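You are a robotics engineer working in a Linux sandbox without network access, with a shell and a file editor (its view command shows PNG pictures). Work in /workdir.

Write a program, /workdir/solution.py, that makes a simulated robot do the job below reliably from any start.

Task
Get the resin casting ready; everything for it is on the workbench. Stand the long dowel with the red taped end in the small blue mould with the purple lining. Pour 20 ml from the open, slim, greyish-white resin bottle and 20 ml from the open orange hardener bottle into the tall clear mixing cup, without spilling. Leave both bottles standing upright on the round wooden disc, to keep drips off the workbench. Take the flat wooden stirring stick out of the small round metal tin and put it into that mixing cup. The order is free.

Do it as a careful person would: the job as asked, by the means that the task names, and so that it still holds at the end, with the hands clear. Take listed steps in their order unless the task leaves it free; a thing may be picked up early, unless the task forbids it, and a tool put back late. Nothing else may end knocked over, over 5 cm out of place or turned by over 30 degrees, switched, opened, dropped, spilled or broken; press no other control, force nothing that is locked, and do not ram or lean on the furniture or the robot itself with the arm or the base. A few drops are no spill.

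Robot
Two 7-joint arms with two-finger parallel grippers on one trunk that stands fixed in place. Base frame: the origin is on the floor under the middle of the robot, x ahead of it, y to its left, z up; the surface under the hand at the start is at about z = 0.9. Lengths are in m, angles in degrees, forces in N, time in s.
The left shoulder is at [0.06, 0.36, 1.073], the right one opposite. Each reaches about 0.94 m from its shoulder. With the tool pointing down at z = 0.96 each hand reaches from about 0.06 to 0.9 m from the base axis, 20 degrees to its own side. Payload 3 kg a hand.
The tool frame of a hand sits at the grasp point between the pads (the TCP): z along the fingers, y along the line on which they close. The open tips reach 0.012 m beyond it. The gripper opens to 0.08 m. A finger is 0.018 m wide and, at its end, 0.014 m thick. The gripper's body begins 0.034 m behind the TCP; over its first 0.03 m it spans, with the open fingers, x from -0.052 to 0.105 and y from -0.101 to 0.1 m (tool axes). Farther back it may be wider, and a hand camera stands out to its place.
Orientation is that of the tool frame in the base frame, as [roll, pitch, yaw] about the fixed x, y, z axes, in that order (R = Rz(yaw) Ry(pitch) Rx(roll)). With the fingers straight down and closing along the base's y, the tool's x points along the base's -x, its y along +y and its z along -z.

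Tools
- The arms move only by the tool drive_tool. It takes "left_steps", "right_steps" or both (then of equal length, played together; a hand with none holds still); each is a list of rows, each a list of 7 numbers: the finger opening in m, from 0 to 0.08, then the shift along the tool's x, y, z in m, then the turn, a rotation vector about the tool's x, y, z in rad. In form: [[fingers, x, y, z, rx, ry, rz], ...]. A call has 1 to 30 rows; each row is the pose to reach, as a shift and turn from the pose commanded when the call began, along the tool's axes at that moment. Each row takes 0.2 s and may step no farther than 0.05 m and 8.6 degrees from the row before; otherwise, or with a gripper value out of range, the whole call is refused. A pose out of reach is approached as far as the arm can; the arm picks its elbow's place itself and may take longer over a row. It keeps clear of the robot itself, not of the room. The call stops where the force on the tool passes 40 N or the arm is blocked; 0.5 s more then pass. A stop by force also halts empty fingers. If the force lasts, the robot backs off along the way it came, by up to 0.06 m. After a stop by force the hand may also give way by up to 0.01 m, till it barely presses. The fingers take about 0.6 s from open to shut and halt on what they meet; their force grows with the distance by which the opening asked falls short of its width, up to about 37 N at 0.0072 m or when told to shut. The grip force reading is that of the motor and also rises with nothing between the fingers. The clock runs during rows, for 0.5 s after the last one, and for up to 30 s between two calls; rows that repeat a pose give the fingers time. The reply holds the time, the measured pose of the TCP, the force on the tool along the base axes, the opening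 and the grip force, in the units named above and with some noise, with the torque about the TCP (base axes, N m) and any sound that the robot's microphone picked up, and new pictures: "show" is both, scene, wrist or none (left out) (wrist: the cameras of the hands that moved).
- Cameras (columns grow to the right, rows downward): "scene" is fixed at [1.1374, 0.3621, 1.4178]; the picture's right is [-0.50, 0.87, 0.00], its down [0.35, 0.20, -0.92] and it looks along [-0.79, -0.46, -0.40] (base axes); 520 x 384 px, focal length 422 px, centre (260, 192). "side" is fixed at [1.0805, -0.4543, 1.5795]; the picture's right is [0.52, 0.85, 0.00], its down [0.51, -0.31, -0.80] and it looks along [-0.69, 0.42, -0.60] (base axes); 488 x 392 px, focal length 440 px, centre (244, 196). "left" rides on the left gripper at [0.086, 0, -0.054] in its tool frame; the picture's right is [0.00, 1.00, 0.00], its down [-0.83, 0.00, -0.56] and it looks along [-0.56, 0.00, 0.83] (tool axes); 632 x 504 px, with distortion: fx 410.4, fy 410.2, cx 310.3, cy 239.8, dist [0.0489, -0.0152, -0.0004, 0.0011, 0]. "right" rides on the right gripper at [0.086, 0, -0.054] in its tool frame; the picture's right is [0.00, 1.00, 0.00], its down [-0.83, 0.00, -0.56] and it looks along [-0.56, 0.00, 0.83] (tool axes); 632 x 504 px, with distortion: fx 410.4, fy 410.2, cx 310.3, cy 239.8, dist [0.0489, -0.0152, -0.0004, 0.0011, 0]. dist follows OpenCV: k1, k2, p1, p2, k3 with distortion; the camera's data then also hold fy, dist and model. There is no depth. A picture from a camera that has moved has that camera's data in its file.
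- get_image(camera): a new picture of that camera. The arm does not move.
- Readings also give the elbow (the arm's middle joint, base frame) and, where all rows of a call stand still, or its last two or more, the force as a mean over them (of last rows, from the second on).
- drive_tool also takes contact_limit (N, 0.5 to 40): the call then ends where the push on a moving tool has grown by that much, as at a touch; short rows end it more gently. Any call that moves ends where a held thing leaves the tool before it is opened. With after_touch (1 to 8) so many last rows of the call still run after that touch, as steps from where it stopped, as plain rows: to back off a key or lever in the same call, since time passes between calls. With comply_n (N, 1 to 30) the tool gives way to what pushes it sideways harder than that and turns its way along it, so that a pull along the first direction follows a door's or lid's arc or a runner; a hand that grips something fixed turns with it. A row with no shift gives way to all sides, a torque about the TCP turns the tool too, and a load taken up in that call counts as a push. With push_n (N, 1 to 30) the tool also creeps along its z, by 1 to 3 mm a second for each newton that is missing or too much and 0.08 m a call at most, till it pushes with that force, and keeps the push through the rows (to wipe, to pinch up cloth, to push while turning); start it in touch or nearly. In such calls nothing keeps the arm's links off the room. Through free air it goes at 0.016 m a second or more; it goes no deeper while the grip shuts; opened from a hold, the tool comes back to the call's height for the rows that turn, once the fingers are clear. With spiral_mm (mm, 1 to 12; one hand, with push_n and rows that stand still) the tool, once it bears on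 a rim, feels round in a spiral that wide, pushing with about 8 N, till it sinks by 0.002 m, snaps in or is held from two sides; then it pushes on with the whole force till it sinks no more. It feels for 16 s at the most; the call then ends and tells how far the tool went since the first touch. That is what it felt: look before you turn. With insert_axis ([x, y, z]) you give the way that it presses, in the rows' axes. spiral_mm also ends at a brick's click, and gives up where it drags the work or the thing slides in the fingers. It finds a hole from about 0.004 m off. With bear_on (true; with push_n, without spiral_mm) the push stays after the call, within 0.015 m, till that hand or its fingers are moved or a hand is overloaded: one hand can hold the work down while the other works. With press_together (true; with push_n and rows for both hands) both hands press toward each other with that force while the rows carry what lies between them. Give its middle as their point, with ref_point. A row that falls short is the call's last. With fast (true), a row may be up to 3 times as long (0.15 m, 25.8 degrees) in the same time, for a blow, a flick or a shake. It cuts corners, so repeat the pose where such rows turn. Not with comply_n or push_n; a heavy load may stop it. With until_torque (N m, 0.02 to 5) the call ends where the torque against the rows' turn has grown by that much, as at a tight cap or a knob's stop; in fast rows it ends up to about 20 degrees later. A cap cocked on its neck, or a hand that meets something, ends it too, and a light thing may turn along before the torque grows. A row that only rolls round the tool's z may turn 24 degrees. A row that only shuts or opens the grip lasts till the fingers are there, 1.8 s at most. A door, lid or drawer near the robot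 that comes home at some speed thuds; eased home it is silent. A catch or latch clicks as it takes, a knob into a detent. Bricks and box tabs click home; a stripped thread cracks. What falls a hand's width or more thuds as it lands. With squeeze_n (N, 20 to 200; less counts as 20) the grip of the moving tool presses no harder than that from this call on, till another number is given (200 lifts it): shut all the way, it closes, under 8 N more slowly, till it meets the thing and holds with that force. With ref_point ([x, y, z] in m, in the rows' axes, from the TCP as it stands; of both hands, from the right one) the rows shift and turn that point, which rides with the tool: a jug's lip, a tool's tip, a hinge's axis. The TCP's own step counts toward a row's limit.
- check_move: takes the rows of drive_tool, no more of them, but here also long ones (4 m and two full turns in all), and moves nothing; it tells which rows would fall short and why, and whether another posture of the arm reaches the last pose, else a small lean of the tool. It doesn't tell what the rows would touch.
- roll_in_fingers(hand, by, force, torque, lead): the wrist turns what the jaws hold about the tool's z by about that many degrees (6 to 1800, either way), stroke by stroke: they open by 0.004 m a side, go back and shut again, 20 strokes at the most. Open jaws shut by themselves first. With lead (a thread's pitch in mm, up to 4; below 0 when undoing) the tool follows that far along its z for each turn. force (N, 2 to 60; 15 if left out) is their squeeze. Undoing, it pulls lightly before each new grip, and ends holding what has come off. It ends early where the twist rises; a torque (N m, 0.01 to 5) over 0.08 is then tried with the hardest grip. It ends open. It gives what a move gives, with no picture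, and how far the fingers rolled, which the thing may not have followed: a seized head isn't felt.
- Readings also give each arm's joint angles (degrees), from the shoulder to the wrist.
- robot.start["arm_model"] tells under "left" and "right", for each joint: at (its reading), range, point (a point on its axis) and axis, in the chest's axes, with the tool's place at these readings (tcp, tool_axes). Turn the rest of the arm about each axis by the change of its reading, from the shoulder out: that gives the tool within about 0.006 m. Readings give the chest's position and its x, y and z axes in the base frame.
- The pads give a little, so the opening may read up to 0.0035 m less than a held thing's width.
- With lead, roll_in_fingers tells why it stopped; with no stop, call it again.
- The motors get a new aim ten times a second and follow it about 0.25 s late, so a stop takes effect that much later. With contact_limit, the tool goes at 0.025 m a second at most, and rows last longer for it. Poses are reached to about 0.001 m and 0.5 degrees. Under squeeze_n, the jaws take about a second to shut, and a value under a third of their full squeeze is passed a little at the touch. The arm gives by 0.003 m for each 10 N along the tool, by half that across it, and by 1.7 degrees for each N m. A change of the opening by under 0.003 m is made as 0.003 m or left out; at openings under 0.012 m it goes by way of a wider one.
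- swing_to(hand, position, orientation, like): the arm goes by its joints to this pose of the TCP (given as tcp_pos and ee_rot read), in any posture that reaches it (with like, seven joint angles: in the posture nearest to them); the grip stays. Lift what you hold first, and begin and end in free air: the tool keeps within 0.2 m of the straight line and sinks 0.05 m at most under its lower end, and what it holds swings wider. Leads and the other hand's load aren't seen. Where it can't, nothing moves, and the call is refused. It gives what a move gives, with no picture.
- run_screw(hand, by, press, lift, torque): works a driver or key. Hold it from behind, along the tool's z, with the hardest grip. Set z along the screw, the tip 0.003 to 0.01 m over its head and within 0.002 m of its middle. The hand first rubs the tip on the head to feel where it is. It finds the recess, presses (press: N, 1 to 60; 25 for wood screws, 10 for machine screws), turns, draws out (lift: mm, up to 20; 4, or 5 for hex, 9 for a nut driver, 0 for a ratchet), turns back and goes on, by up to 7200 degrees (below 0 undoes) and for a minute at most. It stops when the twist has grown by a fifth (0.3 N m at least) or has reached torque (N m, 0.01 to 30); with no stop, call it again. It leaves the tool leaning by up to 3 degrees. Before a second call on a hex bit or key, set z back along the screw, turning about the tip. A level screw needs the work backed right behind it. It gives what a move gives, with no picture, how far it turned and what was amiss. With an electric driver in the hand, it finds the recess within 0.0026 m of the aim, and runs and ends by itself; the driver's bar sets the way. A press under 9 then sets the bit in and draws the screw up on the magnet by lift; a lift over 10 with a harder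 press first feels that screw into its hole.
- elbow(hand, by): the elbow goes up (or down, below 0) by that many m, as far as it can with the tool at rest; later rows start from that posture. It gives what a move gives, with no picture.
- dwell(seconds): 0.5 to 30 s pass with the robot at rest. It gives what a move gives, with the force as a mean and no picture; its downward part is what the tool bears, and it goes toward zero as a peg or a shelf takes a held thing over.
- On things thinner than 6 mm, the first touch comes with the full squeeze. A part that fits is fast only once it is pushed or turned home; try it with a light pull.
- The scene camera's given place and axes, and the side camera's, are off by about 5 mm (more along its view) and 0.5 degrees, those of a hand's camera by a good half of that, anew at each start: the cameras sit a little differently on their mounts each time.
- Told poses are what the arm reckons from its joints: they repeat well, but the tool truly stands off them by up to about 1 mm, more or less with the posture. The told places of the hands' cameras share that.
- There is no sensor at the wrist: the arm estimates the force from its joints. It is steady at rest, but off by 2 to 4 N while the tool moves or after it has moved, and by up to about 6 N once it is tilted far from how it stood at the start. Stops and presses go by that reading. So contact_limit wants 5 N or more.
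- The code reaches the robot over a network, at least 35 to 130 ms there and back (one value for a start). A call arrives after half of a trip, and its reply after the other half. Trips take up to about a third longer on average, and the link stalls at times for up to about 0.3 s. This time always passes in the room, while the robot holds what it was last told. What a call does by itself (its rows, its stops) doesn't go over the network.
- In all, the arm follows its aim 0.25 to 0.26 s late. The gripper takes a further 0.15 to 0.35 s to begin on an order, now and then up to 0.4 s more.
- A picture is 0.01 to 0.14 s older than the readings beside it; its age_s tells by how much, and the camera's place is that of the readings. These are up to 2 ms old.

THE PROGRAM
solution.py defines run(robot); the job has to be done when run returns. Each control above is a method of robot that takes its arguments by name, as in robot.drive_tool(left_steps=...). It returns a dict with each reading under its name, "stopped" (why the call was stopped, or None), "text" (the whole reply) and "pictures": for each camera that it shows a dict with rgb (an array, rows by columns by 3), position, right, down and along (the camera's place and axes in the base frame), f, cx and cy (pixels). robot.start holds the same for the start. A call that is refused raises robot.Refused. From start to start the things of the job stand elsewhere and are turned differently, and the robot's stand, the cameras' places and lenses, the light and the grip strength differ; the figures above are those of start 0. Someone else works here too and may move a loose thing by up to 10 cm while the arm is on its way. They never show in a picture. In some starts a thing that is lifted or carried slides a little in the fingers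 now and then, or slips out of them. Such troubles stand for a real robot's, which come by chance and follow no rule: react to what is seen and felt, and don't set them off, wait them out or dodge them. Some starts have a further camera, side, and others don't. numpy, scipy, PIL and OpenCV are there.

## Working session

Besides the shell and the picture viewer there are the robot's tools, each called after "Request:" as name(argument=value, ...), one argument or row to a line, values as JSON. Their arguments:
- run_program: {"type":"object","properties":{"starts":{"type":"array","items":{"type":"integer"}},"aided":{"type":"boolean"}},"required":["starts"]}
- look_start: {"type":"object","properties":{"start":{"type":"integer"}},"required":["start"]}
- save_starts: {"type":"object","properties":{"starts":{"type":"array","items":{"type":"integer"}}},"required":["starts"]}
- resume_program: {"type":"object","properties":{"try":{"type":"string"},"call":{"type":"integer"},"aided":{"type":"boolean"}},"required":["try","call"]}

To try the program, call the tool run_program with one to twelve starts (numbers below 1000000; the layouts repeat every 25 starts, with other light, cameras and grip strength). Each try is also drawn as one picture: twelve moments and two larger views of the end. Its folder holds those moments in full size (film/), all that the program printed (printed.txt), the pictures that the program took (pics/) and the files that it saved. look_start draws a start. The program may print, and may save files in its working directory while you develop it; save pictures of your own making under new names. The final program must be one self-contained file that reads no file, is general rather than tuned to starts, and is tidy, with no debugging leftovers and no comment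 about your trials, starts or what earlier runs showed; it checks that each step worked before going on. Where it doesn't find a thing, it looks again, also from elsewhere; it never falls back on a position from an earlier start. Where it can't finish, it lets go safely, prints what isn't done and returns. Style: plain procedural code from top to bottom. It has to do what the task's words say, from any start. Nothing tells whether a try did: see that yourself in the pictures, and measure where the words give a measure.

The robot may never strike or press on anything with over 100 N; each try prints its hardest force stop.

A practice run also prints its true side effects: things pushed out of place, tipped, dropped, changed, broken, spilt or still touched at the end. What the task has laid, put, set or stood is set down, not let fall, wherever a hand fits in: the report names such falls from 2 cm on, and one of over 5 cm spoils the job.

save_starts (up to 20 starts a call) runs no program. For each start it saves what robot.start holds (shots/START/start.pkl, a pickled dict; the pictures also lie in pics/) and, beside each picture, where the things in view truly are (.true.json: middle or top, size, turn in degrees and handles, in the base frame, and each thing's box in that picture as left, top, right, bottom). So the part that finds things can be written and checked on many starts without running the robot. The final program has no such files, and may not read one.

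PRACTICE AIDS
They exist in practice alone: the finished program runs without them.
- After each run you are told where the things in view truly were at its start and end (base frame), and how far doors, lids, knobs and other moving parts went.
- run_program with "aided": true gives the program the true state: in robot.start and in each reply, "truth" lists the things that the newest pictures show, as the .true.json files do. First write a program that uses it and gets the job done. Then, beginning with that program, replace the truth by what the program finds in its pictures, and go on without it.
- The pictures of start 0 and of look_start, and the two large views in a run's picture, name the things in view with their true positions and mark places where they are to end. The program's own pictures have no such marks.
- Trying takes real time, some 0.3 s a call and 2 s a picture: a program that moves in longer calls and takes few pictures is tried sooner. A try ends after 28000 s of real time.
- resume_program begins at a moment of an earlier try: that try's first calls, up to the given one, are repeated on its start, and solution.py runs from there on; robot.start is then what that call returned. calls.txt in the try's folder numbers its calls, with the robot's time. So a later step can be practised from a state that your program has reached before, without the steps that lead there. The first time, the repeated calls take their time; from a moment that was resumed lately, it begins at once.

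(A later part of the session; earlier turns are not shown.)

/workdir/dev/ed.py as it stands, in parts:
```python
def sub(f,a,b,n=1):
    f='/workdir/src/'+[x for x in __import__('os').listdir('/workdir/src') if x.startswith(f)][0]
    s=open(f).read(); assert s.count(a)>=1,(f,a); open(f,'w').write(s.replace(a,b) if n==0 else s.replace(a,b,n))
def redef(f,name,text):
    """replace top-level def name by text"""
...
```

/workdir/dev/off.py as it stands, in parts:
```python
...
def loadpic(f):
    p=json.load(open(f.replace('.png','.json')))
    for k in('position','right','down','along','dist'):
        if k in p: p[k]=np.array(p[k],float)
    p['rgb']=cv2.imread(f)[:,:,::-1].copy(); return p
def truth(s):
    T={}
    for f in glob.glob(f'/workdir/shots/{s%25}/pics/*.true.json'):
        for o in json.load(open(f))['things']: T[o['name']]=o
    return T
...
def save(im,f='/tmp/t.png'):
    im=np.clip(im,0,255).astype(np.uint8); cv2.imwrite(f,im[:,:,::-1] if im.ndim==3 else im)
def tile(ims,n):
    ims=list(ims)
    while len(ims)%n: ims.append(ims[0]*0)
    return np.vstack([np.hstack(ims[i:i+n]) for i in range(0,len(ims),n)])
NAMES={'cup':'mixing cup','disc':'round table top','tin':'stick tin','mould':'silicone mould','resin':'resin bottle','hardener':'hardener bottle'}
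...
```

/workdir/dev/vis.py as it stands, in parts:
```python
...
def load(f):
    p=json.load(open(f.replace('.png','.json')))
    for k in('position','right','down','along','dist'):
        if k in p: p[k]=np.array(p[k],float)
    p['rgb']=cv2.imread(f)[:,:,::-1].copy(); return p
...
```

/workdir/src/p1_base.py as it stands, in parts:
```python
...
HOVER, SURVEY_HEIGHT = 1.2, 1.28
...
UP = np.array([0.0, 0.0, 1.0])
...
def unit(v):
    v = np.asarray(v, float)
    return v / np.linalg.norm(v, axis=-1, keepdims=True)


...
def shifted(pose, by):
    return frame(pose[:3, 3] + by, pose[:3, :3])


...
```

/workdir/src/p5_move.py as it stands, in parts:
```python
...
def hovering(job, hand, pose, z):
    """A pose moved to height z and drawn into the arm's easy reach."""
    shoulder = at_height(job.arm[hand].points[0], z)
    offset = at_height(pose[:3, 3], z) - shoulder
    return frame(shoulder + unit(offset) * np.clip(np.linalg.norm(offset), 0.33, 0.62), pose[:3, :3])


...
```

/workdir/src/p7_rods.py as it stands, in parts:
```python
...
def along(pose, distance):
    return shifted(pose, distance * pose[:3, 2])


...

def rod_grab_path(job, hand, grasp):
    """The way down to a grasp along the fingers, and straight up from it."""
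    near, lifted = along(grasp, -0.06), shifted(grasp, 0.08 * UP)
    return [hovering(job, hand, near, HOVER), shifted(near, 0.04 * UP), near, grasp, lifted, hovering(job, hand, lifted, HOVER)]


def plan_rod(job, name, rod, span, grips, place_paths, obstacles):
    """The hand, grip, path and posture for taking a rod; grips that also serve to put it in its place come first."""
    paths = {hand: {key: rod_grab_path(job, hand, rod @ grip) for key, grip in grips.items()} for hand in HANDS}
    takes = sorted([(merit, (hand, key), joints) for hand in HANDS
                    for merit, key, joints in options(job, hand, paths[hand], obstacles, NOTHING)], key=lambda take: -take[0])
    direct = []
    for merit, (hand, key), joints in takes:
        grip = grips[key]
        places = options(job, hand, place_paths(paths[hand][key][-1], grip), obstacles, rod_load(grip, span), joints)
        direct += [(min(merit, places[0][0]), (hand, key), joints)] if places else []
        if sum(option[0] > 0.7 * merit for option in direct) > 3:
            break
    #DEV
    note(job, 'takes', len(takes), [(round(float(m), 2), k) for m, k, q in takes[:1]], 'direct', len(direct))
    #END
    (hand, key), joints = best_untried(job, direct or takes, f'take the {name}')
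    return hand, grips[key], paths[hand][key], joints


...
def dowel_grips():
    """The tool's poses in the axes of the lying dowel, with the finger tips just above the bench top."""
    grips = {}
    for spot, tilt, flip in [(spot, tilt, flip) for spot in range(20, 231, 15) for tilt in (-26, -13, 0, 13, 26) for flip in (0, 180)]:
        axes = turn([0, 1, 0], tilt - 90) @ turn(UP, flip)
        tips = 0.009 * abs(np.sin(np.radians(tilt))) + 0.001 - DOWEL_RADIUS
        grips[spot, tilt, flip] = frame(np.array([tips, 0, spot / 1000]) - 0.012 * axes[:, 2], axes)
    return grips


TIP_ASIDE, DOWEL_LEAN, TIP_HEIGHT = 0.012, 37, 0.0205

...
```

```bash
cd /workdir; cat src_old1/p7*.py; cat dev/off.py; cat dev/log.sh; cat dev/ed.py; cat dev/plan_test.py
```

```text
# ---------------------------------------------------------------- the stick and the dowel

def leaning(foot, azimuth, lean):
    """A rod's pose: its z runs up the rod, which leans toward azimuth, and its x points out of its upper side."""
    return frame(foot, turn(UP, azimuth) @ turn([0, 1, 0], lean) @ turn(UP, 180))


def rod_pose(foot, way):
    return leaning(foot, bearing(way), np.degrees(np.arccos(unit(way)[2])))


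def along(pose, distance):
    return shifted(pose, distance * pose[:3, 2])


def rod_points(pose, length):
    return np.linspace(pose[:3, 3], along(pose, length)[:3, 3], int(length / 0.008))


def rod_grip(name, view, tool, grip):
    """The tool's pose in a held rod's axes, as the other hand's view shows it, and how sure that is."""
    nominal, best = np.linalg.inv(grip), np.zeros(3)
    for spans, counts in (((0.012, 0.024, 30), (7, 13, 61)), ((0.003, 0.003, 1.5), (5, 7, 7))):
        tries = variants(best, spans, counts)
        if abs(nominal[0, 2]) > 0.7:
            tries[:, :2] = tries[:, 1::-1]
        rods = np.array([tool @ slide(np.zeros(3), *x) @ nominal for x in tries])
        feet, ways = rods[:, :3, 3], rods[:, :3, 2]
        if name == 'stick':
            score = stick_fit([view], feet + STICK_LENGTH * ways, -ways, tool[:3, 1])
        else:
            score = np.mean(dowel_fit([view], feet, feet + DOWEL_LENGTH * ways), 0)
        k = np.argmax(score - 0.03 * np.linalg.norm(tries / (0.02, 0.02, 20), axis=1))
        best = variants(best, spans, counts)[k]
    return np.linalg.inv(rods[k]) @ tool, float(score[k])


def bring_rod(job, hand, name, grip, holder, place_paths, obstacles):
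    """Carry a rod to just above its holder, while the other hand checks both; returns the rest of the way."""
    place = locate(job, holder)
    for _ in range(4):
        paths = place_paths(grip, place)
        wall = column(place, *RINGS[holder][1])
        key, joints = choose(job, hand, paths, np.vstack([obstacles, wall]), f'put the {name} into the {holder}', True, fingers(0.015))
        high, over, *rest = paths[key]
        swing_to(job, hand, high, joints)
        move(job, hand, over, pace=0.025)
        #DEV
        dev_tag(job, name + ' over'); job.robot.grip = grip; look(job, hand)
        #END
        seen, view = watch(job, other(hand), holder, place, over[:3, 1])
        held, score = rod_grip(name, view, tool_pose(job, hand), grip)
        slid = np.linalg.norm(np.linalg.inv(held)[:3, 3] - np.linalg.inv(grip)[:3, 3])
        #DEV
        note(job, 'rod', name, 'score', round(score, 2), 'slid', round(slid, 4), 'error', dev_rod(job, name, over @ np.linalg.inv(grip)), dev_rod(job, name, over @ np.linalg.inv(held)))
        #END
        if score < 0.2:
            raise Trouble(f'the {name} is not in the hand')
        if slid < 0.006 and apart(seen, place) < 0.006:
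            return over, *rest
        grip, place = held, seen
        move(job, hand, high)
    raise Trouble(f'the {name} could not be lined up with the {holder}')


def stick_grab_paths(stick):
    """The fingers come down the stick's line and take its upper end by the flat faces."""
    paths = {}
    for flip in (0, 180):
        grasp = stick @ frame([0, 0, STICK_LENGTH - 0.007], turn(UP, 90 + flip) @ aim(0, 90))
        out = along(grasp, -0.085)
        paths[flip] = [raised(out, SURVEY_HEIGHT), out, grasp]
    return paths


def stick_place_paths(grip, cup):
    paths = {}
    for key in [(azimuth, lean, spin) for azimuth in range(0, 360, 30) for lean in (15, 22) for spin in range(0, 360, 45)]:
        azimuth, lean, spin = key
        stick = leaning(cup - 0.014 * heading(azimuth) + 0.004 * UP, azimuth, lean) @ frame([0, 0, 0], turn(UP, spin))
        over = shifted(along(stick, 0.075), 0.04 * UP) @ grip
        paths[key] = [raised(over, SURVEY_HEIGHT), over, along(stick, 0.075) @ grip, along(stick, 0.02) @ grip, stick @ grip]
    return paths


def stick_done(job):
    #DEV
    note(job, 'stick in cup', round(find_stick(job.views, locate(job, 'cup'), CUP_RADIUS, CUP_HEIGHT)[2], 2))
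    #END
    return 'stick' in job.released and find_stick(job.views, locate(job, 'cup'), CUP_RADIUS, CUP_HEIGHT)[2] > SURE['stick']


def do_stick(job):
    """Take the stick out of the tin and stand it in the cup."""
    tin = locate(job, 'tin')
    foot, way, score = find_stick(job.views, tin, TIN_RADIUS, TIN_HEIGHT)
    stick = rod_pose(foot, way)
    #DEV
    note(job, 'stick', round(score, 2), dev_rod(job, 'stick', stick))
    #END
    if score < SURE['stick']:
        raise Trouble('the stick is not in the tin')
    obstacles = np.vstack([without(job.clutter, tin, 0.06), column(tin, TIN_RADIUS, TIN_HEIGHT), job.dowel])
    paths = stick_grab_paths(stick)
    flip, joints = choose(job, 'left', paths, obstacles, 'take the stick', free_start=True)
    high, out, grasp = paths[flip]
    job.opening['left'] = 0.03
    swing_to(job, 'left', high, joints)
    move(job, 'left', out)
    #DEV
    dev_tag(job, 'stick near')
    #END
    seen, score = find('tin', [look(job, 'left')], around(tin, 0.03))
    #DEV
    note(job, 'near tin', round(score, 2), ((seen - tin) * 1000).round(1), dev_error(job, 'tin', seen))
    #END
    if score < 0.15 or apart(seen, tin) > 0.006:
        raise Trouble('the tin is no longer where it was')
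    move(job, 'left', grasp, pace=0.012)
    set_fingers(job, 'left', 0)
    #DEV
    dev_tag(job, 'stick shut'); look(job, 'left')
    #END
    move(job, 'left', out, pace=0.012)
    move(job, 'left', high, pace=0.025)
    try:
        over, *inward, down = bring_rod(job, 'left', 'stick', np.linalg.inv(stick) @ grasp, 'cup', stick_place_paths, obstacles)
        move(job, 'left', *inward, pace=0.012)
    except Trouble:
        move(job, 'left', raised(tool_pose(job, 'left'), SURVEY_HEIGHT))
        swing_to(job, 'left', high, joints)
        put_back(job, 'left', [grasp, out])
        raise
    touch(job, 'left', down)
    set_fingers(job, 'left', 0.015)
    job.released.add('stick')
    move(job, 'left', along(tool_pose(job, 'left'), -0.06), pace=0.012)


def dowel_grip(spot, tilt, flip):
    """The tool's pose in the axes of the lying dowel, with the finger tips just above the bench top."""
    axes = turn([0, 1, 0], tilt - 90) @ turn(UP, flip)
    tips = 0.009 * abs(np.sin(np.radians(tilt))) + 0.001 - DOWEL_RADIUS
    return frame(np.array([tips, 0, spot]) - 0.012 * axes[:, 2], axes)


def dowel_grab_paths(dowel):
    paths = {}
    for key in [(spot, tilt, flip) for spot in np.arange(0.02, 0.231, 0.015) for tilt in (-28, -15, 0, 15, 28) for flip in (0, 180)]:
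        grasp = dowel @ dowel_grip(*key)
        paths[key] = [raised(grasp, SURVEY_HEIGHT), shifted(grasp, 0.07 * UP), grasp]
    return paths


def dowel_place_paths(grip, mould):
    """The dowel goes into the mould taped end first and is leant toward the rim before it is let go."""
    paths = {}
    for azimuth in range(-180, 180, 15):
        inside = leaning(mould - 0.006 * heading(azimuth) + 0.018 * UP, azimuth, 16)
        leant = leaning(mould - 0.011 * heading(azimuth) + 0.018 * UP, azimuth, 30) @ grip
        over, away = along(inside, 0.06) @ grip, along(leant, -0.06)
        paths[azimuth] = [shifted(over, 0.15 * UP), over, inside @ grip, leant, away, shifted(away, 0.15 * UP)]
    return paths


def dowel_lay_paths(start, grip, obstacles):
    """Ways to lay the held dowel down where it has the most room round it."""
    tree = cKDTree(obstacles[:, :2])
    lying = {(x, y, azimuth): leaning([x, y, BENCH + DOWEL_RADIUS] - 0.5 * DOWEL_LENGTH * heading(azimuth), azimuth, 90)
             for x, y, azimuth in variants((0.58, 0.2, 165), (0.15, 0.3, 165), (7, 13, 12))}
    roomy = sorted(lying, key=lambda key: -tree.query(rod_points(lying[key], DOWEL_LENGTH)[:, :2])[0].min())[:80]
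    return {key: [start, raised(lying[key] @ grip, start[2, 3]), lying[key] @ grip] for key in roomy}


def plan_dowel(job, dowel, mould, obstacles):
    """The hand, grip and posture for taking the dowel, and whether that grip also serves to stand it in the mould."""
    paths = dowel_grab_paths(dowel)
    grabs = {hand: options(job, hand, paths, obstacles, True, fingers(0.03)) for hand in HANDS}
    direct = []
    for hand in HANDS:
        for key in list(dict.fromkeys(key for _, key, _ in grabs[hand] if key[0] > 0.075))[:6]:
            places = options(job, hand, dowel_place_paths(dowel_grip(*key), mould), obstacles, True, fingers(0.015))
            direct += [(min(merit, places[0][0]), (hand, key), joints) for merit, k, joints in grabs[hand] if places and k == key]
    found = direct or [(merit, (hand, key), joints) for hand in HANDS for merit, key, joints in grabs[hand]]
    (hand, key), joints = best_untried(job, sorted(found, key=lambda option: -option[0]), 'take the dowel')
    return hand, dowel_grip(*key), paths[key], joints, bool(direct)


def dowel_done(job):
    job.dowel = NOTHING
    if 'dowel' in job.released:
        tip, end, score = find_standing_dowel(job.views, locate(job, 'mould'))
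        #DEV
        note(job, 'dowel in mould', round(score, 2), dev_rod(job, 'dowel', rod_pose(tip, end - tip)))
        #END
        if score > SURE['dowel']:
            job.dowel = np.linspace(tip, end, 30)
    return len(job.dowel) > 0


def do_dowel(job):
    """Stand the dowel in the mould or, if it can't be gripped for that where it lies, lay it in a free place."""
    mould = locate(job, 'mould')
    tip, end, score = find_dowel(job.views)
    if score < SURE['dowel']:
        raise Trouble('the dowel is not to be found')
    dowel = rod_pose(tip, end - tip)
    obstacles = np.vstack([job.clutter, column(locate(job, 'cup'), CUP_RADIUS, CUP_HEIGHT + 0.01)])
    #DEV
    note(job, 'dowel', round(score, 2), dev_rod(job, 'dowel', dowel))
    #END
    hand, grip, (high, near, grasp), joints, direct = plan_dowel(job, dowel, mould, obstacles)
    job.opening[hand] = 0.03
    swing_to(job, hand, high, joints)
    move(job, hand, near)
    #DEV
    dev_tag(job, 'dowel near'); look(job, hand)
    #END
    move(job, hand, shifted(grasp, 0.016 * UP), pace=0.015)
    touch(job, hand, shifted(grasp, -0.003 * UP))
    move(job, hand, shifted(tool_pose(job, hand), 0.001 * UP))
    set_fingers(job, hand, 0)
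    #DEV
    dev_tag(job, 'dowel shut'); look(job, hand); note(job, 'gap', finger_gap(job, hand))
    #END
    if not 0.002 < finger_gap(job, hand) < 0.01:
        raise Trouble('the fingers did not close on the dowel')
    move(job, hand, near, pace=0.012)
    move(job, hand, high, pace=0.025)
    try:
        if not direct:
            paths = dowel_lay_paths(high, grip, np.vstack([obstacles, circle(mould, 0.12), circle(locate(job, 'disc'), DISC_RADIUS)]))
            load = rod_points(np.linalg.inv(grip), DOWEL_LENGTH)
            put_back(job, hand, paths[choose(job, hand, paths, obstacles, 'lay the dowel down', load=load)[0]][:0:-1])
            return
        over, inside, leant, away, clear = bring_rod(job, hand, 'dowel', grip, 'mould', dowel_place_paths, without(obstacles, mould, 0.05))
    except Trouble:
        move(job, hand, raised(tool_pose(job, hand), max(SURVEY_HEIGHT, tool_pose(job, hand)[2, 3] + 0.15)))
        swing_to(job, hand, high, joints)
        put_back(job, hand, [grasp, near])
        raise
    touch(job, hand, shifted(inside, -0.006 * UP))
    #DEV
    dev_tag(job, 'dowel in'); _, v = watch(job, other(hand), 'mould', mould, over[:3, 1]); note(job, 'in', dev_truth(job, 'dowel'), dev_truth(job, 'mould'))
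    #END
    set_fingers(job, hand, 0.03)
    job.released.add('dowel')
    move(job, hand, along(tool_pose(job, hand), -0.06), pace=0.012)
    move(job, hand, shifted(tool_pose(job, hand), 0.15 * UP))
import json,glob,pickle,os,sys,time
for f in sorted(glob.glob('/workdir/src/p*.py')): exec(compile(open(f).read(),f,'exec'))
np.set_printoptions(precision=4,suppress=True,linewidth=200)
def loadpic(f):
    p=json.load(open(f.replace('.png','.json')))
    for k in('position','right','down','along','dist'):
        if k in p: p[k]=np.array(p[k],float)
    p['rgb']=cv2.imread(f)[:,:,::-1].copy(); return p
def truth(s):
    T={}
    for f in glob.glob(f'/workdir/shots/{s%25}/pics/*.true.json'):
        for o in json.load(open(f))['things']: T[o['name']]=o
    return T
def start_of(s): return pickle.load(open(f'/workdir/shots/{s%25}/start.pkl','rb'))
def sno(run): return int(run.split('start')[-1])
def save(im,f='/tmp/t.png'):
    im=np.clip(im,0,255).astype(np.uint8); cv2.imwrite(f,im[:,:,::-1] if im.ndim==3 else im)
def tile(ims,n):
    ims=list(ims)
    while len(ims)%n: ims.append(ims[0]*0)
    return np.vstack([np.hstack(ims[i:i+n]) for i in range(0,len(ims),n)])
NAMES={'cup':'mixing cup','disc':'round table top','tin':'stick tin','mould':'silicone mould','resin':'resin bottle','hardener':'hardener bottle'}
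OLD=['/workdir/runs/007_start3']+[f'/workdir/runs/008_start{s}' for s in(1,4,5,6,8,9,10,11,13,14)]
def first_survey(run,hand,n=8):
    fs=sorted(f for f in glob.glob(run+f'/pics/*_{hand}.png') if '000_' not in f)[:n]
    V=[make_view(loadpic(f),0.08,np.zeros(6)) for f in fs]
    c='/workdir/dev/cache_'+os.path.basename(run)+hand+'.pkl'
    if os.path.exists(c): M=pickle.load(open(c,'rb'))
    else: M=calibrate(V); pickle.dump(M,open(c,'wb'))
    for v in V: v['eye'],v['axes']=mounted(v,M)
    B=bench_colour(V)
    for v in V: tint(v,B)
    return V,M,B
def load_run(run):
    run='/workdir/runs/'+run if not run.startswith('/') else run
    D=pickle.load(open(run+'/log.pkl','rb')); D['run']=run
    D['pics']=[e for e in D['log'] if e['call']=='get_image']
    for e,f in zip(D['pics'],[f for f in sorted(glob.glob(run+'/pics/*.png')) if '/000_' not in f]): e['file']=f
    return D
def entry_tool(e,h): return frame(e['now'][h+'_tcp_pos'],Rotation.from_euler('xyz',e['now'][h+'_ee_rot'],degrees=True).as_matrix())
def entry_view(D,e):
    h=e['cam']; f=e['file']
    v=make_view(loadpic(f),e['now'][h+'_gripper_width'],D['mount'][h]); tint(v,D['bench'][h]); return v
def entry_truth(e,name):
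    o=[o for o in e['truth'] if o['name']==NAMES.get(name,name)]; return o[0] if o else None
NAMES.update(dowel='taped dowel',stick='stirring stick')
def note(job,*a): pass
def survey_of(run):
    """views of the first survey of a run (cached mounts)"""
    return first_survey(run,'left')[0]+first_survey(run,'right')[0]
ALL=OLD+['/workdir/runs/010_start2','/workdir/runs/010_start7']
def fake_job(s):
    st=start_of(s); job=SimpleNamespace(now=dict(st),arm={h:arm_model(st,h) for h in HANDS},tried=Counter())
    for h in HANDS:
        q=inverse(job.arm[h],frame([0.38,0.55*side(h),1.33],aim(0,90)),np.radians([-15,-35,-15,118,-10,92,-28])); job.now[h+'_joint angles']=np.degrees(q)
    return job
def true_rod(o,L):
    way=np.cos(np.radians(o['tilt']))*heading(o['yaw'])+np.sin(np.radians(o['tilt']))*UP
    return np.array(o['centre'])-0.5*L*way,way
#!/bin/bash
# usage: log.sh run [from-call] [n lines]
grep -v -E 'TRUTH (paint|measuring|bottle cap)' /workdir/runs/$1/dev.txt | awk -v f=${2:-0} '{n=substr($1,2)+0} n>=f' | grep -v -E "${SKIP:-^$}" | head -${3:-80} | cut -c1-${W:-170}
def sub(f,a,b,n=1):
    f='/workdir/src/'+[x for x in __import__('os').listdir('/workdir/src') if x.startswith(f)][0]
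    s=open(f).read(); assert s.count(a)>=1,(f,a); open(f,'w').write(s.replace(a,b) if n==0 else s.replace(a,b,n))
def redef(f,name,text):
    """replace top-level def name by text"""
    import re
    f='/workdir/src/'+[x for x in __import__('os').listdir('/workdir/src') if x.startswith(f)][0]
    s=open(f).read(); m=re.search(r'^def '+name+r'\(.*?(?=^\S|\Z)',s[s.index('def '+name+'('):].replace('\n','\n',1),re.S|re.M)
    i=s.index('\ndef '+name+'(')+1; j=s.index('\n',i)+1
    m=re.search(r'^\S',s[j:],re.M); k=j+m.start() if m else len(s)
    text=text.strip('\n')
    open(f,'w').write(s[:i]+(text+('\n\n\n' if m else '\n') if text else '')+s[k:])
exec(open('/workdir/dev/off.py').read())
def note(job,*a):
    if a[0]=='choose': print('   ',*a[1:])
    else: print('   ',*a,end='')
for s in map(int,sys.argv[1:]):
    T=truth(s); job=fake_job(s); C=pickle.load(open(f'/workdir/dev/clutter_{s}.pkl','rb'))
    P={n:at_height(T[NAMES[n]]['centre'],BENCH) for n in('cup','tin','mould')}
    print('layout',s,'cup',P['cup'][:2])
    t=time.time(); job.found=P; job.clutter=C; job.dowel=NOTHING
    ob=obstacles_round(job,'tin','cup')
    r=plan_rod(job,'stick',rod_pose(*true_rod(T['stirring stick'],STICK_LENGTH)),(0,STICK_LENGTH),stick_grips(),lambda a,g:stick_place_paths(a,g,P['cup']),ob)
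    t1=time.time()
    f,w=true_rod(T['taped dowel'],DOWEL_LENGTH); d=rod_pose(f+w*DOWEL_LENGTH,-w)
    ob=obstacles_round(job,'tin','cup','mould')
    try: r=plan_rod(job,'dowel',d,(0.06,DOWEL_LENGTH),dowel_grips(),lambda a,g:dowel_place_paths(a,g,P['mould']),ob)
    except Trouble as x: print(x)
    print('    time',round(t1-t),round(time.time()-t1))
```

```bash
cd /workdir; ls runs; for r in runs/010_*; do echo == $r; tail -12 $r/printed.txt | cut -c1-220; done; grep -l "left the tool" runs/*/dev.txt runs/*/printed.txt runs/*/calls.txt 2>/dev/null
```

```text
002_start0
003_start0
004_start0
005_start0
006_start0
007_start3
008_start1
008_start10
008_start11
008_start12
008_start13
008_start14
008_start2
008_start4
008_start5
008_start6
008_start8
008_start9
009_start0
009_start1
009_start13
009_start14
009_start7
009_start8
010_start2
010_start3
010_start7
011_start1
011_start10
011_start11
011_start13
011_start14
011_start3
011_start4
011_start5
== runs/010_start2
Setback in putting the stirring stick into the mixing cup: it found no way there; nothing moved
Setback in pouring 20 ml of resin and standing its bottle on the disc: the resin is not to be found
Setback in standing the dowel in the mould: the dowel is not to be found
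Setback in standing the dowel in the mould: the dowel is not to be found
Setback in pouring 20 ml of resin and standing its bottle on the disc: the resin is not to be found
Setback in standing the dowel in the mould: the dowel is not to be found
Setback in standing the dowel in the mould: the dowel is not to be found
Setback in pouring 20 ml of resin and standing its bottle on the disc: the resin is not to be found
Setback in standing the dowel in the mould: the dowel is not to be found
clock 1051.8 calls 665 real 2816 {'resin': 20.1, 'hardener': 20.9} undone ['standing the dowel in the']
== runs/010_start3
nce
    return -ring_edge(sample(view['light'], pixels), seen, DISC_RADIUS - 0.001, step, 0.02)
            ~~~~~~~~~^^^^^^^^^^^^^^^^^^^^^^^^^^^^^^^^^^^^^^^^^^^^^^^^^^^^^^^^^^^^^^^^^^^^^^
  File "solution.py", line 286, in ring_edge
    slopes = np.gradient(image)
    raise ValueError(
        "Shape of array too small to calculate a numerical gradient, "
        "at least (edge_order + 1) elements are required.")
ValueError: Shape of array too small to calculate a numerical gradient, at least (edge_order + 1) elements are required.

clock 1331.3 calls 788 real 3885 {'hardener': 20.6} undone ['pouring 20 ml of resin an', 'putting the stirring stic', 'standing the dowel in the']
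== runs/010_start7
Setback in putting the stirring stick into the mixing cup: there is no clear way to put the stick into the cup
Setback in putting the stirring stick into the mixing cup: it found no way there; nothing moved
Setback in putting the stirring stick into the mixing cup: the stick could not be lined up with the cup
Setback in standing the dowel in the mould: the fingers did not close on the dowel
Setback in standing the dowel in the mould: the fingers did not close on the dowel
Setback in putting the stirring stick into the mixing cup: the stick is not in the tin
Setback in putting the stirring stick into the mixing cup: the stick is not in the tin
Setback in putting the stirring stick into the mixing cup: the stick is not in the tin
Setback in standing the dowel in the mould: the fingers did not close on the dowel
Setback in standing the dowel in the mould: the fingers did not close on the dowel
clock 1343.0 calls 799 real 3557 {'resin': 19.6, 'hardener': 21.9} undone ['putting the stirring stic', 'standing the dowel in the']
runs/009_start0/printed.txt
runs/009_start1/printed.txt
```

```bash
cd /workdir; grep -h "left the tool" runs/009_start0/printed.txt runs/009_start1/printed.txt | cut -c1-400; SKIP='calib|TRUTH' dev/log.sh 010_start7 0 400 | grep -v -E 'hold|level|dip|cup 0|locate|on disc' | head -70
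```

```text
<run_path>.Trouble: the right arm stopped: stopped in row 4 (right hand): the held thing left the tool; the commanded pose is now the measured one
<run_path>.Trouble: the right arm stopped: stopped in row 4 (right hand): the held thing left the tool; the commanded pose is now the measured one
[37 50s] choose take the resin 61 [(0.88, 150), (0.88, 150)]
[40 65s] near resin 1.0 [ 1. -1.  0.] [1.3 0.3]
[42 66s] near resin 0.97 [0. 0. 0.] [0.3 1.3]
[47 74s] choose pour the resin 18 [(0.33, [120, -20]), (0.32, [110, -20])]
[49 77s] cup 1.27 [-0.  0.]
[54 92s] cup 1.31 [-0.  1.]
[59 107s] cup 1.3 [1. 0.]
[64 122s] cup 1.33 [-0.  0.]
[65 123s] choose stand the resin on the disc 8 [(0.61, [165, 0]), (0.6, [180, 0])]
[67 128s] disc 0.0 [ 1.5 -0. ]
[68 132s] choose look at the disc 51 [(0.92, [105, 80]), (0.92, [105, 80])]
[73 141s] watch disc [ 0.356  -0.2855  0.9   ] 0.7 [1.  5.5]
[75 149s] touch right True [ 0.3117 -0.2783  1.0067] short 0.0077
[76 150s] touch right True [ 0.3114 -0.2786  1.0067] short 0.0077
[117 204s] choose take the hardener 49 [(0.93, 75), (0.93, 75)]
[120 212s] near hardener 1.0 [0.  0.7 0. ] [0.7 1. ]
[122 214s] near hardener 1.0 [0.7 1.7 0. ] [1.3 2. ]
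[127 221s] choose pour the hardener 19 [(0.33, [120, -20]), (0.32, [110, -20])]
[129 224s] cup 1.31 [0.5 0.5]
[134 239s] cup 1.37 [0.5 0.5]
[139 254s] cup 1.33 [0.5 0.5]
[144 269s] cup 1.32 [0.5 0.5]
[149 283s] cup 1.35 [0.5 0.5]
[150 285s] choose stand the hardener on the disc 32 [(0.78, [180, 225]), (0.77, [165, 180])]
[152 291s] disc 0.55 [1. 1.]
[153 297s] touch right True [ 0.3909 -0.2566  1.007 ] short 0.008
[154 298s] touch right True [ 0.3912 -0.2565  1.0071] short 0.0081
[195 352s] stick 0.76 [ 2.1 -1.2  1.3] elev 57/63 az 89/85.0
[195 352s] choose take the stick 3 [(0.7, 0), (0.68, 0)]
[198 362s] near tin 0.65 [-1.  0.  0.] [-1.  2.]
[203 371s] choose put the stick into the cup 16 [(0.27, [180, 15, 270]), (0.27, [180, 15, 90])]
[206 378s] choose look at the cup 28 [(0.94, [75, 65]), (0.93, [75, 65])]
[211 386s] watch cup [ 0.69  -0.021  0.9  ] 0.84 [-0.  1.]
[211 386s] rod stick score 0.72 slid 0.031 error [  0.5 -10.4   1.2] elev 75/90 az 180/177.0 [  0.5  -2.  -26.9] elev 83/90 az -180/177.0
[216 400s] touch left False [0.5734 0.2579 0.993 ] short 0.002
[216 400s] Setback in putting the stirring stick into the mixing cup: there is no clear way to put the stick into the cup
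[254 449s] stick 0.67 [ 2.5 -0.8 -0.7] elev 54/55 az 78/74.0
[254 449s] choose take the stick 3 [(0.86, 0), (0.84, 0)]
[257 456s] near tin 0.64 [-1.  0.  0.] [-1.  2.]
[262 464s] choose put the stick into the cup 16 [(0.27, [180, 15, 270]), (0.27, [180, 15, 90])]
[263 464s] Setback in putting the stirring stick into the mixing cup: it found no way there; nothing moved
[264 468s] SOUND heard: thud
[300 512s] stick 0.41 [-49.7  38.3 -54.8] elev 84/180 az 115/-102.0
[300 512s] choose take the stick 6 [(0.81, 0), (0.81, 180)]
[303 520s] near tin 0.53 [ 0. -2.  0.] [-0. -0.]
[308 529s] choose put the stick into the cup 16 [(0.27, [180, 15, 90]), (0.27, [180, 15, 270])]
[311 538s] choose look at the cup 37 [(0.93, [75, 65]), (0.93, [75, 65])]
[316 546s] watch cup [ 0.691 -0.021  0.9  ] 0.96 [1. 1.]
[316 546s] rod stick score 0.47 slid 0.024 error [ 228.5  273.1 -103.3] elev 75/180 az 150/-102.0 [ 228.5  248.5 -142.7] elev 88/180 az 150/-102.0
[317 548s] choose put the stick into the cup 147 [(0.51, [150, 22, 270]), (0.5, [150, 22, 270])]
[320 560s] choose look at the cup 37 [(0.94, [75, 65]), (0.94, [75, 65])]
[325 569s] watch cup [ 0.6905 -0.0215  0.9   ] 0.94 [0.5 0.5]
[325 569s] rod stick score 0.47 slid 0.0348 error [-228.2 -269.   -69.7] elev 68/180 az 150/-102.0 [-228.2 -224.7 -128.2] elev 85/180 az 150/-102.0
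[326 571s] choose put the stick into the cup 170 [(0.83, [150, 15, 270]), (0.81, [180, 22, 270])]
[329 584s] choose look at the cup 37 [(0.94, [75, 65]), (0.93, [75, 65])]
[334 591s] watch cup [ 0.691 -0.021  0.9  ] 0.87 [1. 1.]
[334 591s] rod stick score 0.46 slid 0.0442 error [-228.9 -274.4 -103. ] elev 75/180 az 150/-102.0 [-228.9 -219.1 -140.2] elev 87/180 az 150/-102.0
[335 593s] choose put the stick into the cup 157 [(0.95, [180, 22, 270]), (0.94, [180, 22, 270])]
[338 603s] choose look at the cup 24 [(0.94, [75, 65]), (0.94, [75, 65])]
[343 611s] watch cup [ 0.6905 -0.0205  0.9   ] 0.92 [0.5 1.5]
[343 611s] rod stick score 0.72 slid 0.0815 error [-327.  -131.1 -125.4] elev 68/180 az 180/-102.0 [-327.   -12.6 -166.3] elev 89/180 az -0/-102.0
[348 624s] touch left False [0.5633 0.2545 1.0082] short 0.0008
[348 624s] Setback in putting the stirring stick into the mixing cup: the stick could not be lined up with the cup
[386 674s] dowel 0.78 [-0.5 -1.3 -1.7] elev 0/0 az 173/-7.0
[386 674s] choose take the dowel 9 [(0.49, ('left', (np.float64(0.02), 28, 0))), (0.49, ('left', (np.float64(0.02), 28, 0)))]
[391 694s] touch left True [0.4659 0.2709 0.9147] short 0.002
[392 695s] touch left True [0.4659 0.2708 0.9147] short 0.002
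[395 698s] gap 0.0052
[397 703s] choose lay the dowel down 27 [(0.58, [0.58, 0.4, 270.0]), (0.57, [0.73, 0.5, 60.0])]
[400 716s] touch left True [0.5803 0.5059 0.9157] short 0.0029
```

```bash
cd /workdir; python3 - <<'E'
exec(open('dev/off.py').read())
for s in range(15):
    T=truth(s)
    if s==0:
        for n,o in T.items(): print(n,{k:v for k,v in o.items() if k not in('name','box')})
    print(s,*[f"{k}:{np.round(T[NAMES[k]]['centre'][:2],2)}" for k in ('cup','tin','mould','dowel','disc','resin','hardener')],'dyaw',T['taped dowel']['yaw'])
E
```

```text
taped dowel {'centre': [0.362, 0.282, 0.903], 'size': [0.24, 0.007, 0.007], 'yaw': -7.0, 'tilt': 0, 'foot_top_z': [0.9, 0.907]}
silicone mould {'centre': [0.398, 0.103, 0.931], 'size': [0.048, 0.048, 0.038], 'yaw': 90.0, 'tilt': 0, 'foot_top_z': [0.912, 0.95]}
resin bottle {'centre': [0.436, -0.185, 0.96], 'size': [0.042, 0.042, 0.12], 'yaw': 2.0, 'tilt': 0, 'foot_top_z': [0.9, 1.019]}
mixing cup {'centre': [0.623, -0.085, 0.947], 'size': [0.074, 0.073, 0.095], 'yaw': 90.0, 'tilt': 0, 'foot_top_z': [0.9, 0.995]}
round table top {'centre': [0.4, -0.337, 0.909], 'size': [0.22, 0.22, 0.018], 'yaw': -4.0, 'tilt': 0, 'foot_top_z': [0.9, 0.918]}
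hardener bottle {'centre': [0.629, -0.399, 0.96], 'size': [0.042, 0.042, 0.12], 'yaw': -150.0, 'tilt': 0, 'foot_top_z': [0.9, 1.019]}
stirring stick {'centre': [0.571, 0.231, 0.954], 'size': [0.114, 0.01, 0.002], 'yaw': 85.0, 'tilt': 63, 'foot_top_z': [0.904, 1.005]}
bottle cap {'centre': [0.7, -0.37, 0.908], 'size': [0.027, 0.027, 0.016], 'yaw': 90.0, 'tilt': 0, 'foot_top_z': [0.9, 0.916]}
resin box lid {'centre': [0.424, 0.379, 1.042], 'handles': [[0.414, 0.385, 1.053]], 'moves': 'turns', 'axis': [0.5, 0.87, 0.0], 'pivot': [0.443, 0.368, 1.027], 'now': 36.5, 'shut_open': [0.0, 170.0]}
putty scrap {'centre': [0.636, -0.194, 0.901], 'size': [0.02, 0.007, 0.002], 'yaw': 62.0, 'tilt': 0, 'foot_top_z': [0.9, 0.902]}
masking tape {'centre': [0.65, -0.5, 0.917], 'size': [0.112, 0.112, 0.034], 'yaw': 90.0, 'tilt': 0, 'foot_top_z': [0.9, 0.934]}
stick tin {'centre': [0.56, 0.22, 0.934], 'size': [0.054, 0.054, 0.068], 'yaw': 90.0, 'tilt': 0, 'foot_top_z': [0.9, 0.968]}
putty plug {'centre': [0.771, 0.145, 1.007], 'size': [0.035, 0.034, 0.026], 'yaw': 90.0, 'tilt': 0, 'foot_top_z': [0.994, 1.02]}
measuring cup {'centre': [0.569, 0.132, 0.916], 'size': [0.042, 0.042, 0.032], 'yaw': -120.0, 'tilt': 0, 'foot_top_z': [0.9, 0.932]}
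crumpled cling film {'centre': [0.398, 0.098, 0.918], 'corners': [[0.36, 0.106, 0.913], [0.404, 0.058, 0.913], [0.443, 0.096, 0.918], [0.394, 0.145, 0.912]], 'top_z': 0.939}
0 cup:[ 0.62 -0.08] tin:[0.56 0.22] mould:[0.4 0.1] dowel:[0.36 0.28] disc:[ 0.4  -0.34] resin:[ 0.44 -0.18] hardener:[ 0.63 -0.4 ] dyaw -7.0
1 cup:[ 0.61 -0.01] tin:[0.61 0.27] mould:[0.45 0.15] dowel:[0.41 0.33] disc:[ 0.41 -0.28] resin:[ 0.48 -0.1 ] hardener:[ 0.8  -0.12] dyaw -7.0
2 cup:[ 0.59 -0.13] tin:[0.56 0.17] mould:[0.4  0.05] dowel:[0.34 0.45] disc:[ 0.46 -0.44] resin:[ 0.39 -0.2 ] hardener:[ 0.81 -0.19] dyaw -153.0
3 cup:[ 0.72 -0.12] tin:[0.56 0.17] mould:[0.4  0.05] dowel:[0.51 0.32] disc:[ 0.37 -0.42] resin:[ 0.49 -0.22] hardener:[ 0.6  -0.37] dyaw -91.0
4 cup:[ 0.69 -0.06] tin:[0.56 0.22] mould:[0.4 0.1] dowel:[0.56 0.29] disc:[ 0.38 -0.35] resin:[ 0.4  -0.18] hardener:[ 0.78 -0.13] dyaw 179.0
5 cup:[ 0.56 -0.04] tin:[0.56 0.22] mould:[0.4 0.1] dowel:[0.36 0.28] disc:[ 0.36 -0.38] resin:[ 0.6  -0.28] hardener:[ 0.67 -0.03] dyaw -7.0
6 cup:[ 0.64 -0.03] tin:[0.61 0.27] mould:[0.45 0.15] dowel:[0.41 0.33] disc:[ 0.45 -0.3 ] resin:[ 0.4  -0.11] hardener:[ 0.74 -0.09] dyaw -7.0
7 cup:[ 0.69 -0.02] tin:[0.56 0.22] mould:[0.4 0.1] dowel:[0.36 0.28] disc:[ 0.36 -0.29] resin:[ 0.49 -0.12] hardener:[ 0.69 -0.23] dyaw -7.0
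8 cup:[ 0.62 -0.09] tin:[0.61 0.22] mould:[0.45 0.1 ] dowel:[0.41 0.28] disc:[ 0.48 -0.36] resin:[ 0.67 -0.25] hardener:[ 0.68 -0.37] dyaw -7.0
9 cup:[ 0.74 -0.11] tin:[0.56 0.17] mould:[0.4  0.05] dowel:[0.4  0.25] disc:[ 0.33 -0.38] resin:[ 0.51 -0.32] hardener:[ 0.5  -0.07] dyaw -176.0
10 cup:[ 0.51 -0.08] tin:[0.56 0.22] mould:[0.4 0.1] dowel:[0.38 0.31] disc:[ 0.32 -0.4 ] resin:[ 0.53 -0.36] hardener:[ 0.67 -0.02] dyaw 2.0
11 cup:[ 0.65 -0.19] tin:[0.56 0.17] mould:[0.4  0.05] dowel:[0.33 0.23] disc:[ 0.41 -0.45] resin:[ 0.5  -0.22] hardener:[ 0.67 -0.04] dyaw -176.0
12 cup:[ 0.64 -0.08] tin:[0.56 0.17] mould:[0.4  0.05] dowel:[0.36 0.23] disc:[ 0.39 -0.39] resin:[ 0.59 -0.23] hardener:[ 0.8  -0.22] dyaw -7.0
13 cup:[ 0.74 -0.04] tin:[0.56 0.22] mould:[0.4 0.1] dowel:[0.33 0.48] disc:[ 0.39 -0.38] resin:[ 0.46 -0.18] hardener:[ 0.62 -0.27] dyaw -4.0
14 cup:[ 0.66 -0.1 ] tin:[0.56 0.22] mould:[0.4 0.1] dowel:[0.44 0.5 ] disc:[ 0.36 -0.37] resin:[ 0.53 -0.02] hardener:[0.68 0.04] dyaw -160.0
```

```bash
cd /workdir; python3 - <<'E'
exec(open('dev/ed.py').read())
redef('p7','rod_grab_path','''
def rod_grab_path(job, hand, rod, grip):
    """The way down to a grasp along the fingers, and up from it."""
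    grasp = rod @ grip
    near, lifted = along(grasp, -0.06), shifted(grasp, 0.08 * unit(UP + rod[2, 2] * rod[:3, 2]))
    return [hovering(job, hand, near, HOVER), shifted(near, 0.04 * UP), near, grasp, lifted, hovering(job, hand, lifted, HOVER)]
''')
sub('p7',"rod_grab_path(job, hand, rod @ grip)","rod_grab_path(job, hand, rod, grip)")
sub('p7',"range(20, 231, 15)","range(25, 221, 15)")
sub('p7',"0.012, 37, 0.0205","0.012, 39, 0.0205")
E
time python3 dev/plan_test.py 1 2 3 4 5 6 7 8 9 10 11 13 14
```

```text
layout 1 cup [ 0.609 -0.012]
    takes 17 [(0.91, ('left', (0, 90)))] direct 4    take the stick 4 [(0.71, ('left', (-16, 90)))]
    takes 84 [(0.76, ('right', (220, 0, 180)))] direct 4    take the dowel 4 [(0.76, ('right', (220, 0, 180)))]
    time 4 9
layout 2 cup [ 0.59  -0.132]
    takes 25 [(0.92, ('left', (-16, 90)))] direct 7    take the stick 7 [(0.7, ('left', (-16, 90)))]
    takes 0 [] direct 0    take the dowel 0 []
there is no clear way to take the dowel
    time 8 7
layout 3 cup [ 0.717 -0.12 ]
    takes 18 [(0.92, ('left', (-16, 90)))] direct 4    take the stick 4 [(0.39, ('left', (-16, 270)))]
    takes 13 [(0.37, ('left', (220, -26, 180)))] direct 4    take the dowel 4 [(0.37, ('left', (220, -26, 180)))]
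    time 12 7
layout 4 cup [ 0.687 -0.055]
    takes 19 [(0.85, ('left', (-16, 90)))] direct 7    take the stick 7 [(0.67, ('left', (-16, 90)))]
    takes 12 [(0.49, ('left', (220, 13, 180)))] direct 4    take the dowel 4 [(0.49, ('left', (220, 13, 180)))]
    time 7 5
layout 5 cup [ 0.565 -0.042]
    takes 19 [(0.86, ('left', (-16, 90)))] direct 4    take the stick 4 [(0.75, ('left', (-16, 90)))]
    takes 57 [(0.77, ('right', (220, 0, 180)))] direct 4    take the dowel 4 [(0.77, ('right', (220, 0, 180)))]
    time 3 8
layout 6 cup [ 0.636 -0.034]
    takes 17 [(0.91, ('left', (0, 90)))] direct 4    take the stick 4 [(0.7, ('left', (-16, 90)))]
    takes 84 [(0.77, ('right', (220, 0, 180)))] direct 4    take the dowel 4 [(0.77, ('right', (220, 0, 180)))]
    time 4 7
layout 7 cup [ 0.69  -0.022]
    takes 21 [(0.92, ('left', (-16, 90)))] direct 10    take the stick 10 [(0.68, ('left', (-16, 90)))]
    takes 63 [(0.82, ('right', (220, 0, 180)))] direct 4    take the dowel 4 [(0.82, ('right', (220, 0, 180)))]
    time 8 9
layout 8 cup [ 0.615 -0.093]
    takes 22 [(0.9, ('left', (0, 90)))] direct 6    take the stick 6 [(0.68, ('left', (-16, 90)))]
    takes 98 [(0.87, ('right', (220, 0, 180)))] direct 4    take the dowel 4 [(0.87, ('right', (220, 0, 180)))]
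    time 7 11
layout 9 cup [ 0.74  -0.106]
    takes 19 [(0.87, ('left', (-16, 90)))] direct 4    take the stick 4 [(0.27, ('left', (32, 90)))]
    takes 20 [(0.64, ('right', (25, 13, 180)))] direct 0    take the dowel 20 [(0.64, ('right', (25, 13, 180)))]
    time 18 7
layout 10 cup [ 0.513 -0.078]
    takes 15 [(0.85, ('left', (-16, 90)))] direct 4    take the stick 4 [(0.76, ('left', (-16, 90)))]
    takes 18 [(0.56, ('right', (220, 0, 0)))] direct 4    take the dowel 4 [(0.56, ('right', (220, 0, 0)))]
    time 4 7
layout 11 cup [ 0.654 -0.186]
    takes 19 [(0.87, ('left', (-16, 90)))] direct 4    take the stick 4 [(0.48, ('left', (-16, 270)))]
    takes 139 [(0.89, ('right', (70, 0, 180)))] direct 11    take the dowel 11 [(0.62, ('right', (130, 26, 0)))]
    time 9 23
layout 13 cup [ 0.737 -0.038]
    takes 19 [(0.85, ('left', (-16, 90)))] direct 4    take the stick 4 [(0.58, ('left', (-16, 90)))]
    takes 17 [(0.19, ('left', (190, 26, 0)))] direct 4    take the dowel 4 [(0.19, ('left', (190, 26, 0)))]
    time 8 12
layout 14 cup [ 0.663 -0.102]
    takes 19 [(0.85, ('left', (-16, 90)))] direct 4    take the stick 4 [(0.66, ('left', (-16, 90)))]
    takes 49 [(0.64, ('left', (220, -13, 180)))] direct 4    take the dowel 4 [(0.64, ('left', (220, -13, 180)))]
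    time 7 10
real	3m42.904s
user	3m42.162s
sys	0m0.179s
```

```bash
cd /workdir; python3 - <<'E'
exec(open('dev/off.py').read())
ims=[]
for s in (1,3,4,5,10,11,13,14):
    D=pickle.load(open(f'runs/011_start{s}/log.pkl','rb'))
    P=[e for e in D['log'] if e['call']=='get_image']
    F=[f for f in sorted(glob.glob(f'runs/011_start{s}/pics/*.png')) if '/000_' not in f]
    f=F[0]; ims.append(cv2.resize(loadpic(f)['rgb'],None,fx=.6,fy=.6,interpolation=cv2.INTER_AREA))
save(tile(ims,4))
E
```

```text
(no output)
```

View /tmp/t.png

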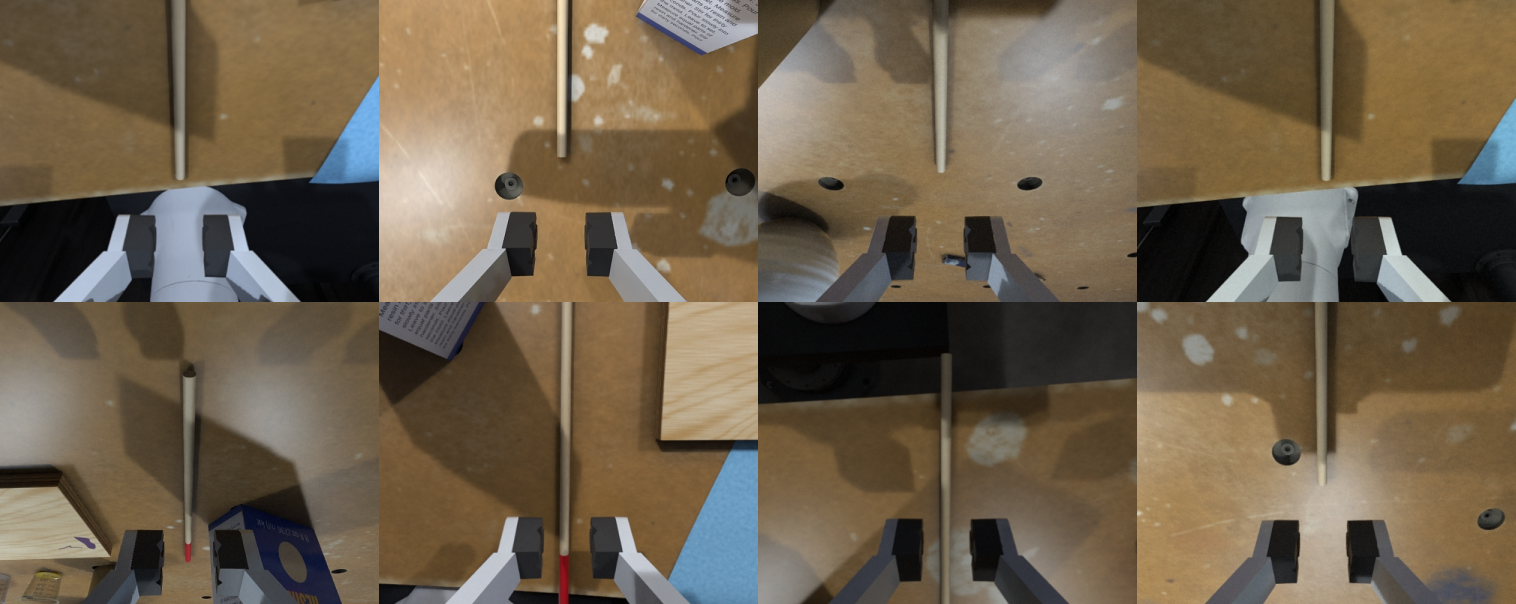

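```bash
cd /workdir; python3 - <<'E'
exec(open('dev/off.py').read())
ims=[cv2.resize(loadpic(f'shots/2/pics/000_{c}.png')['rgb'],(780,576),interpolation=cv2.INTER_CUBIC) for c in ('scene','left')]
save(tile(ims,2),'/tmp/u.png')
E
```

```text
(no output)
```

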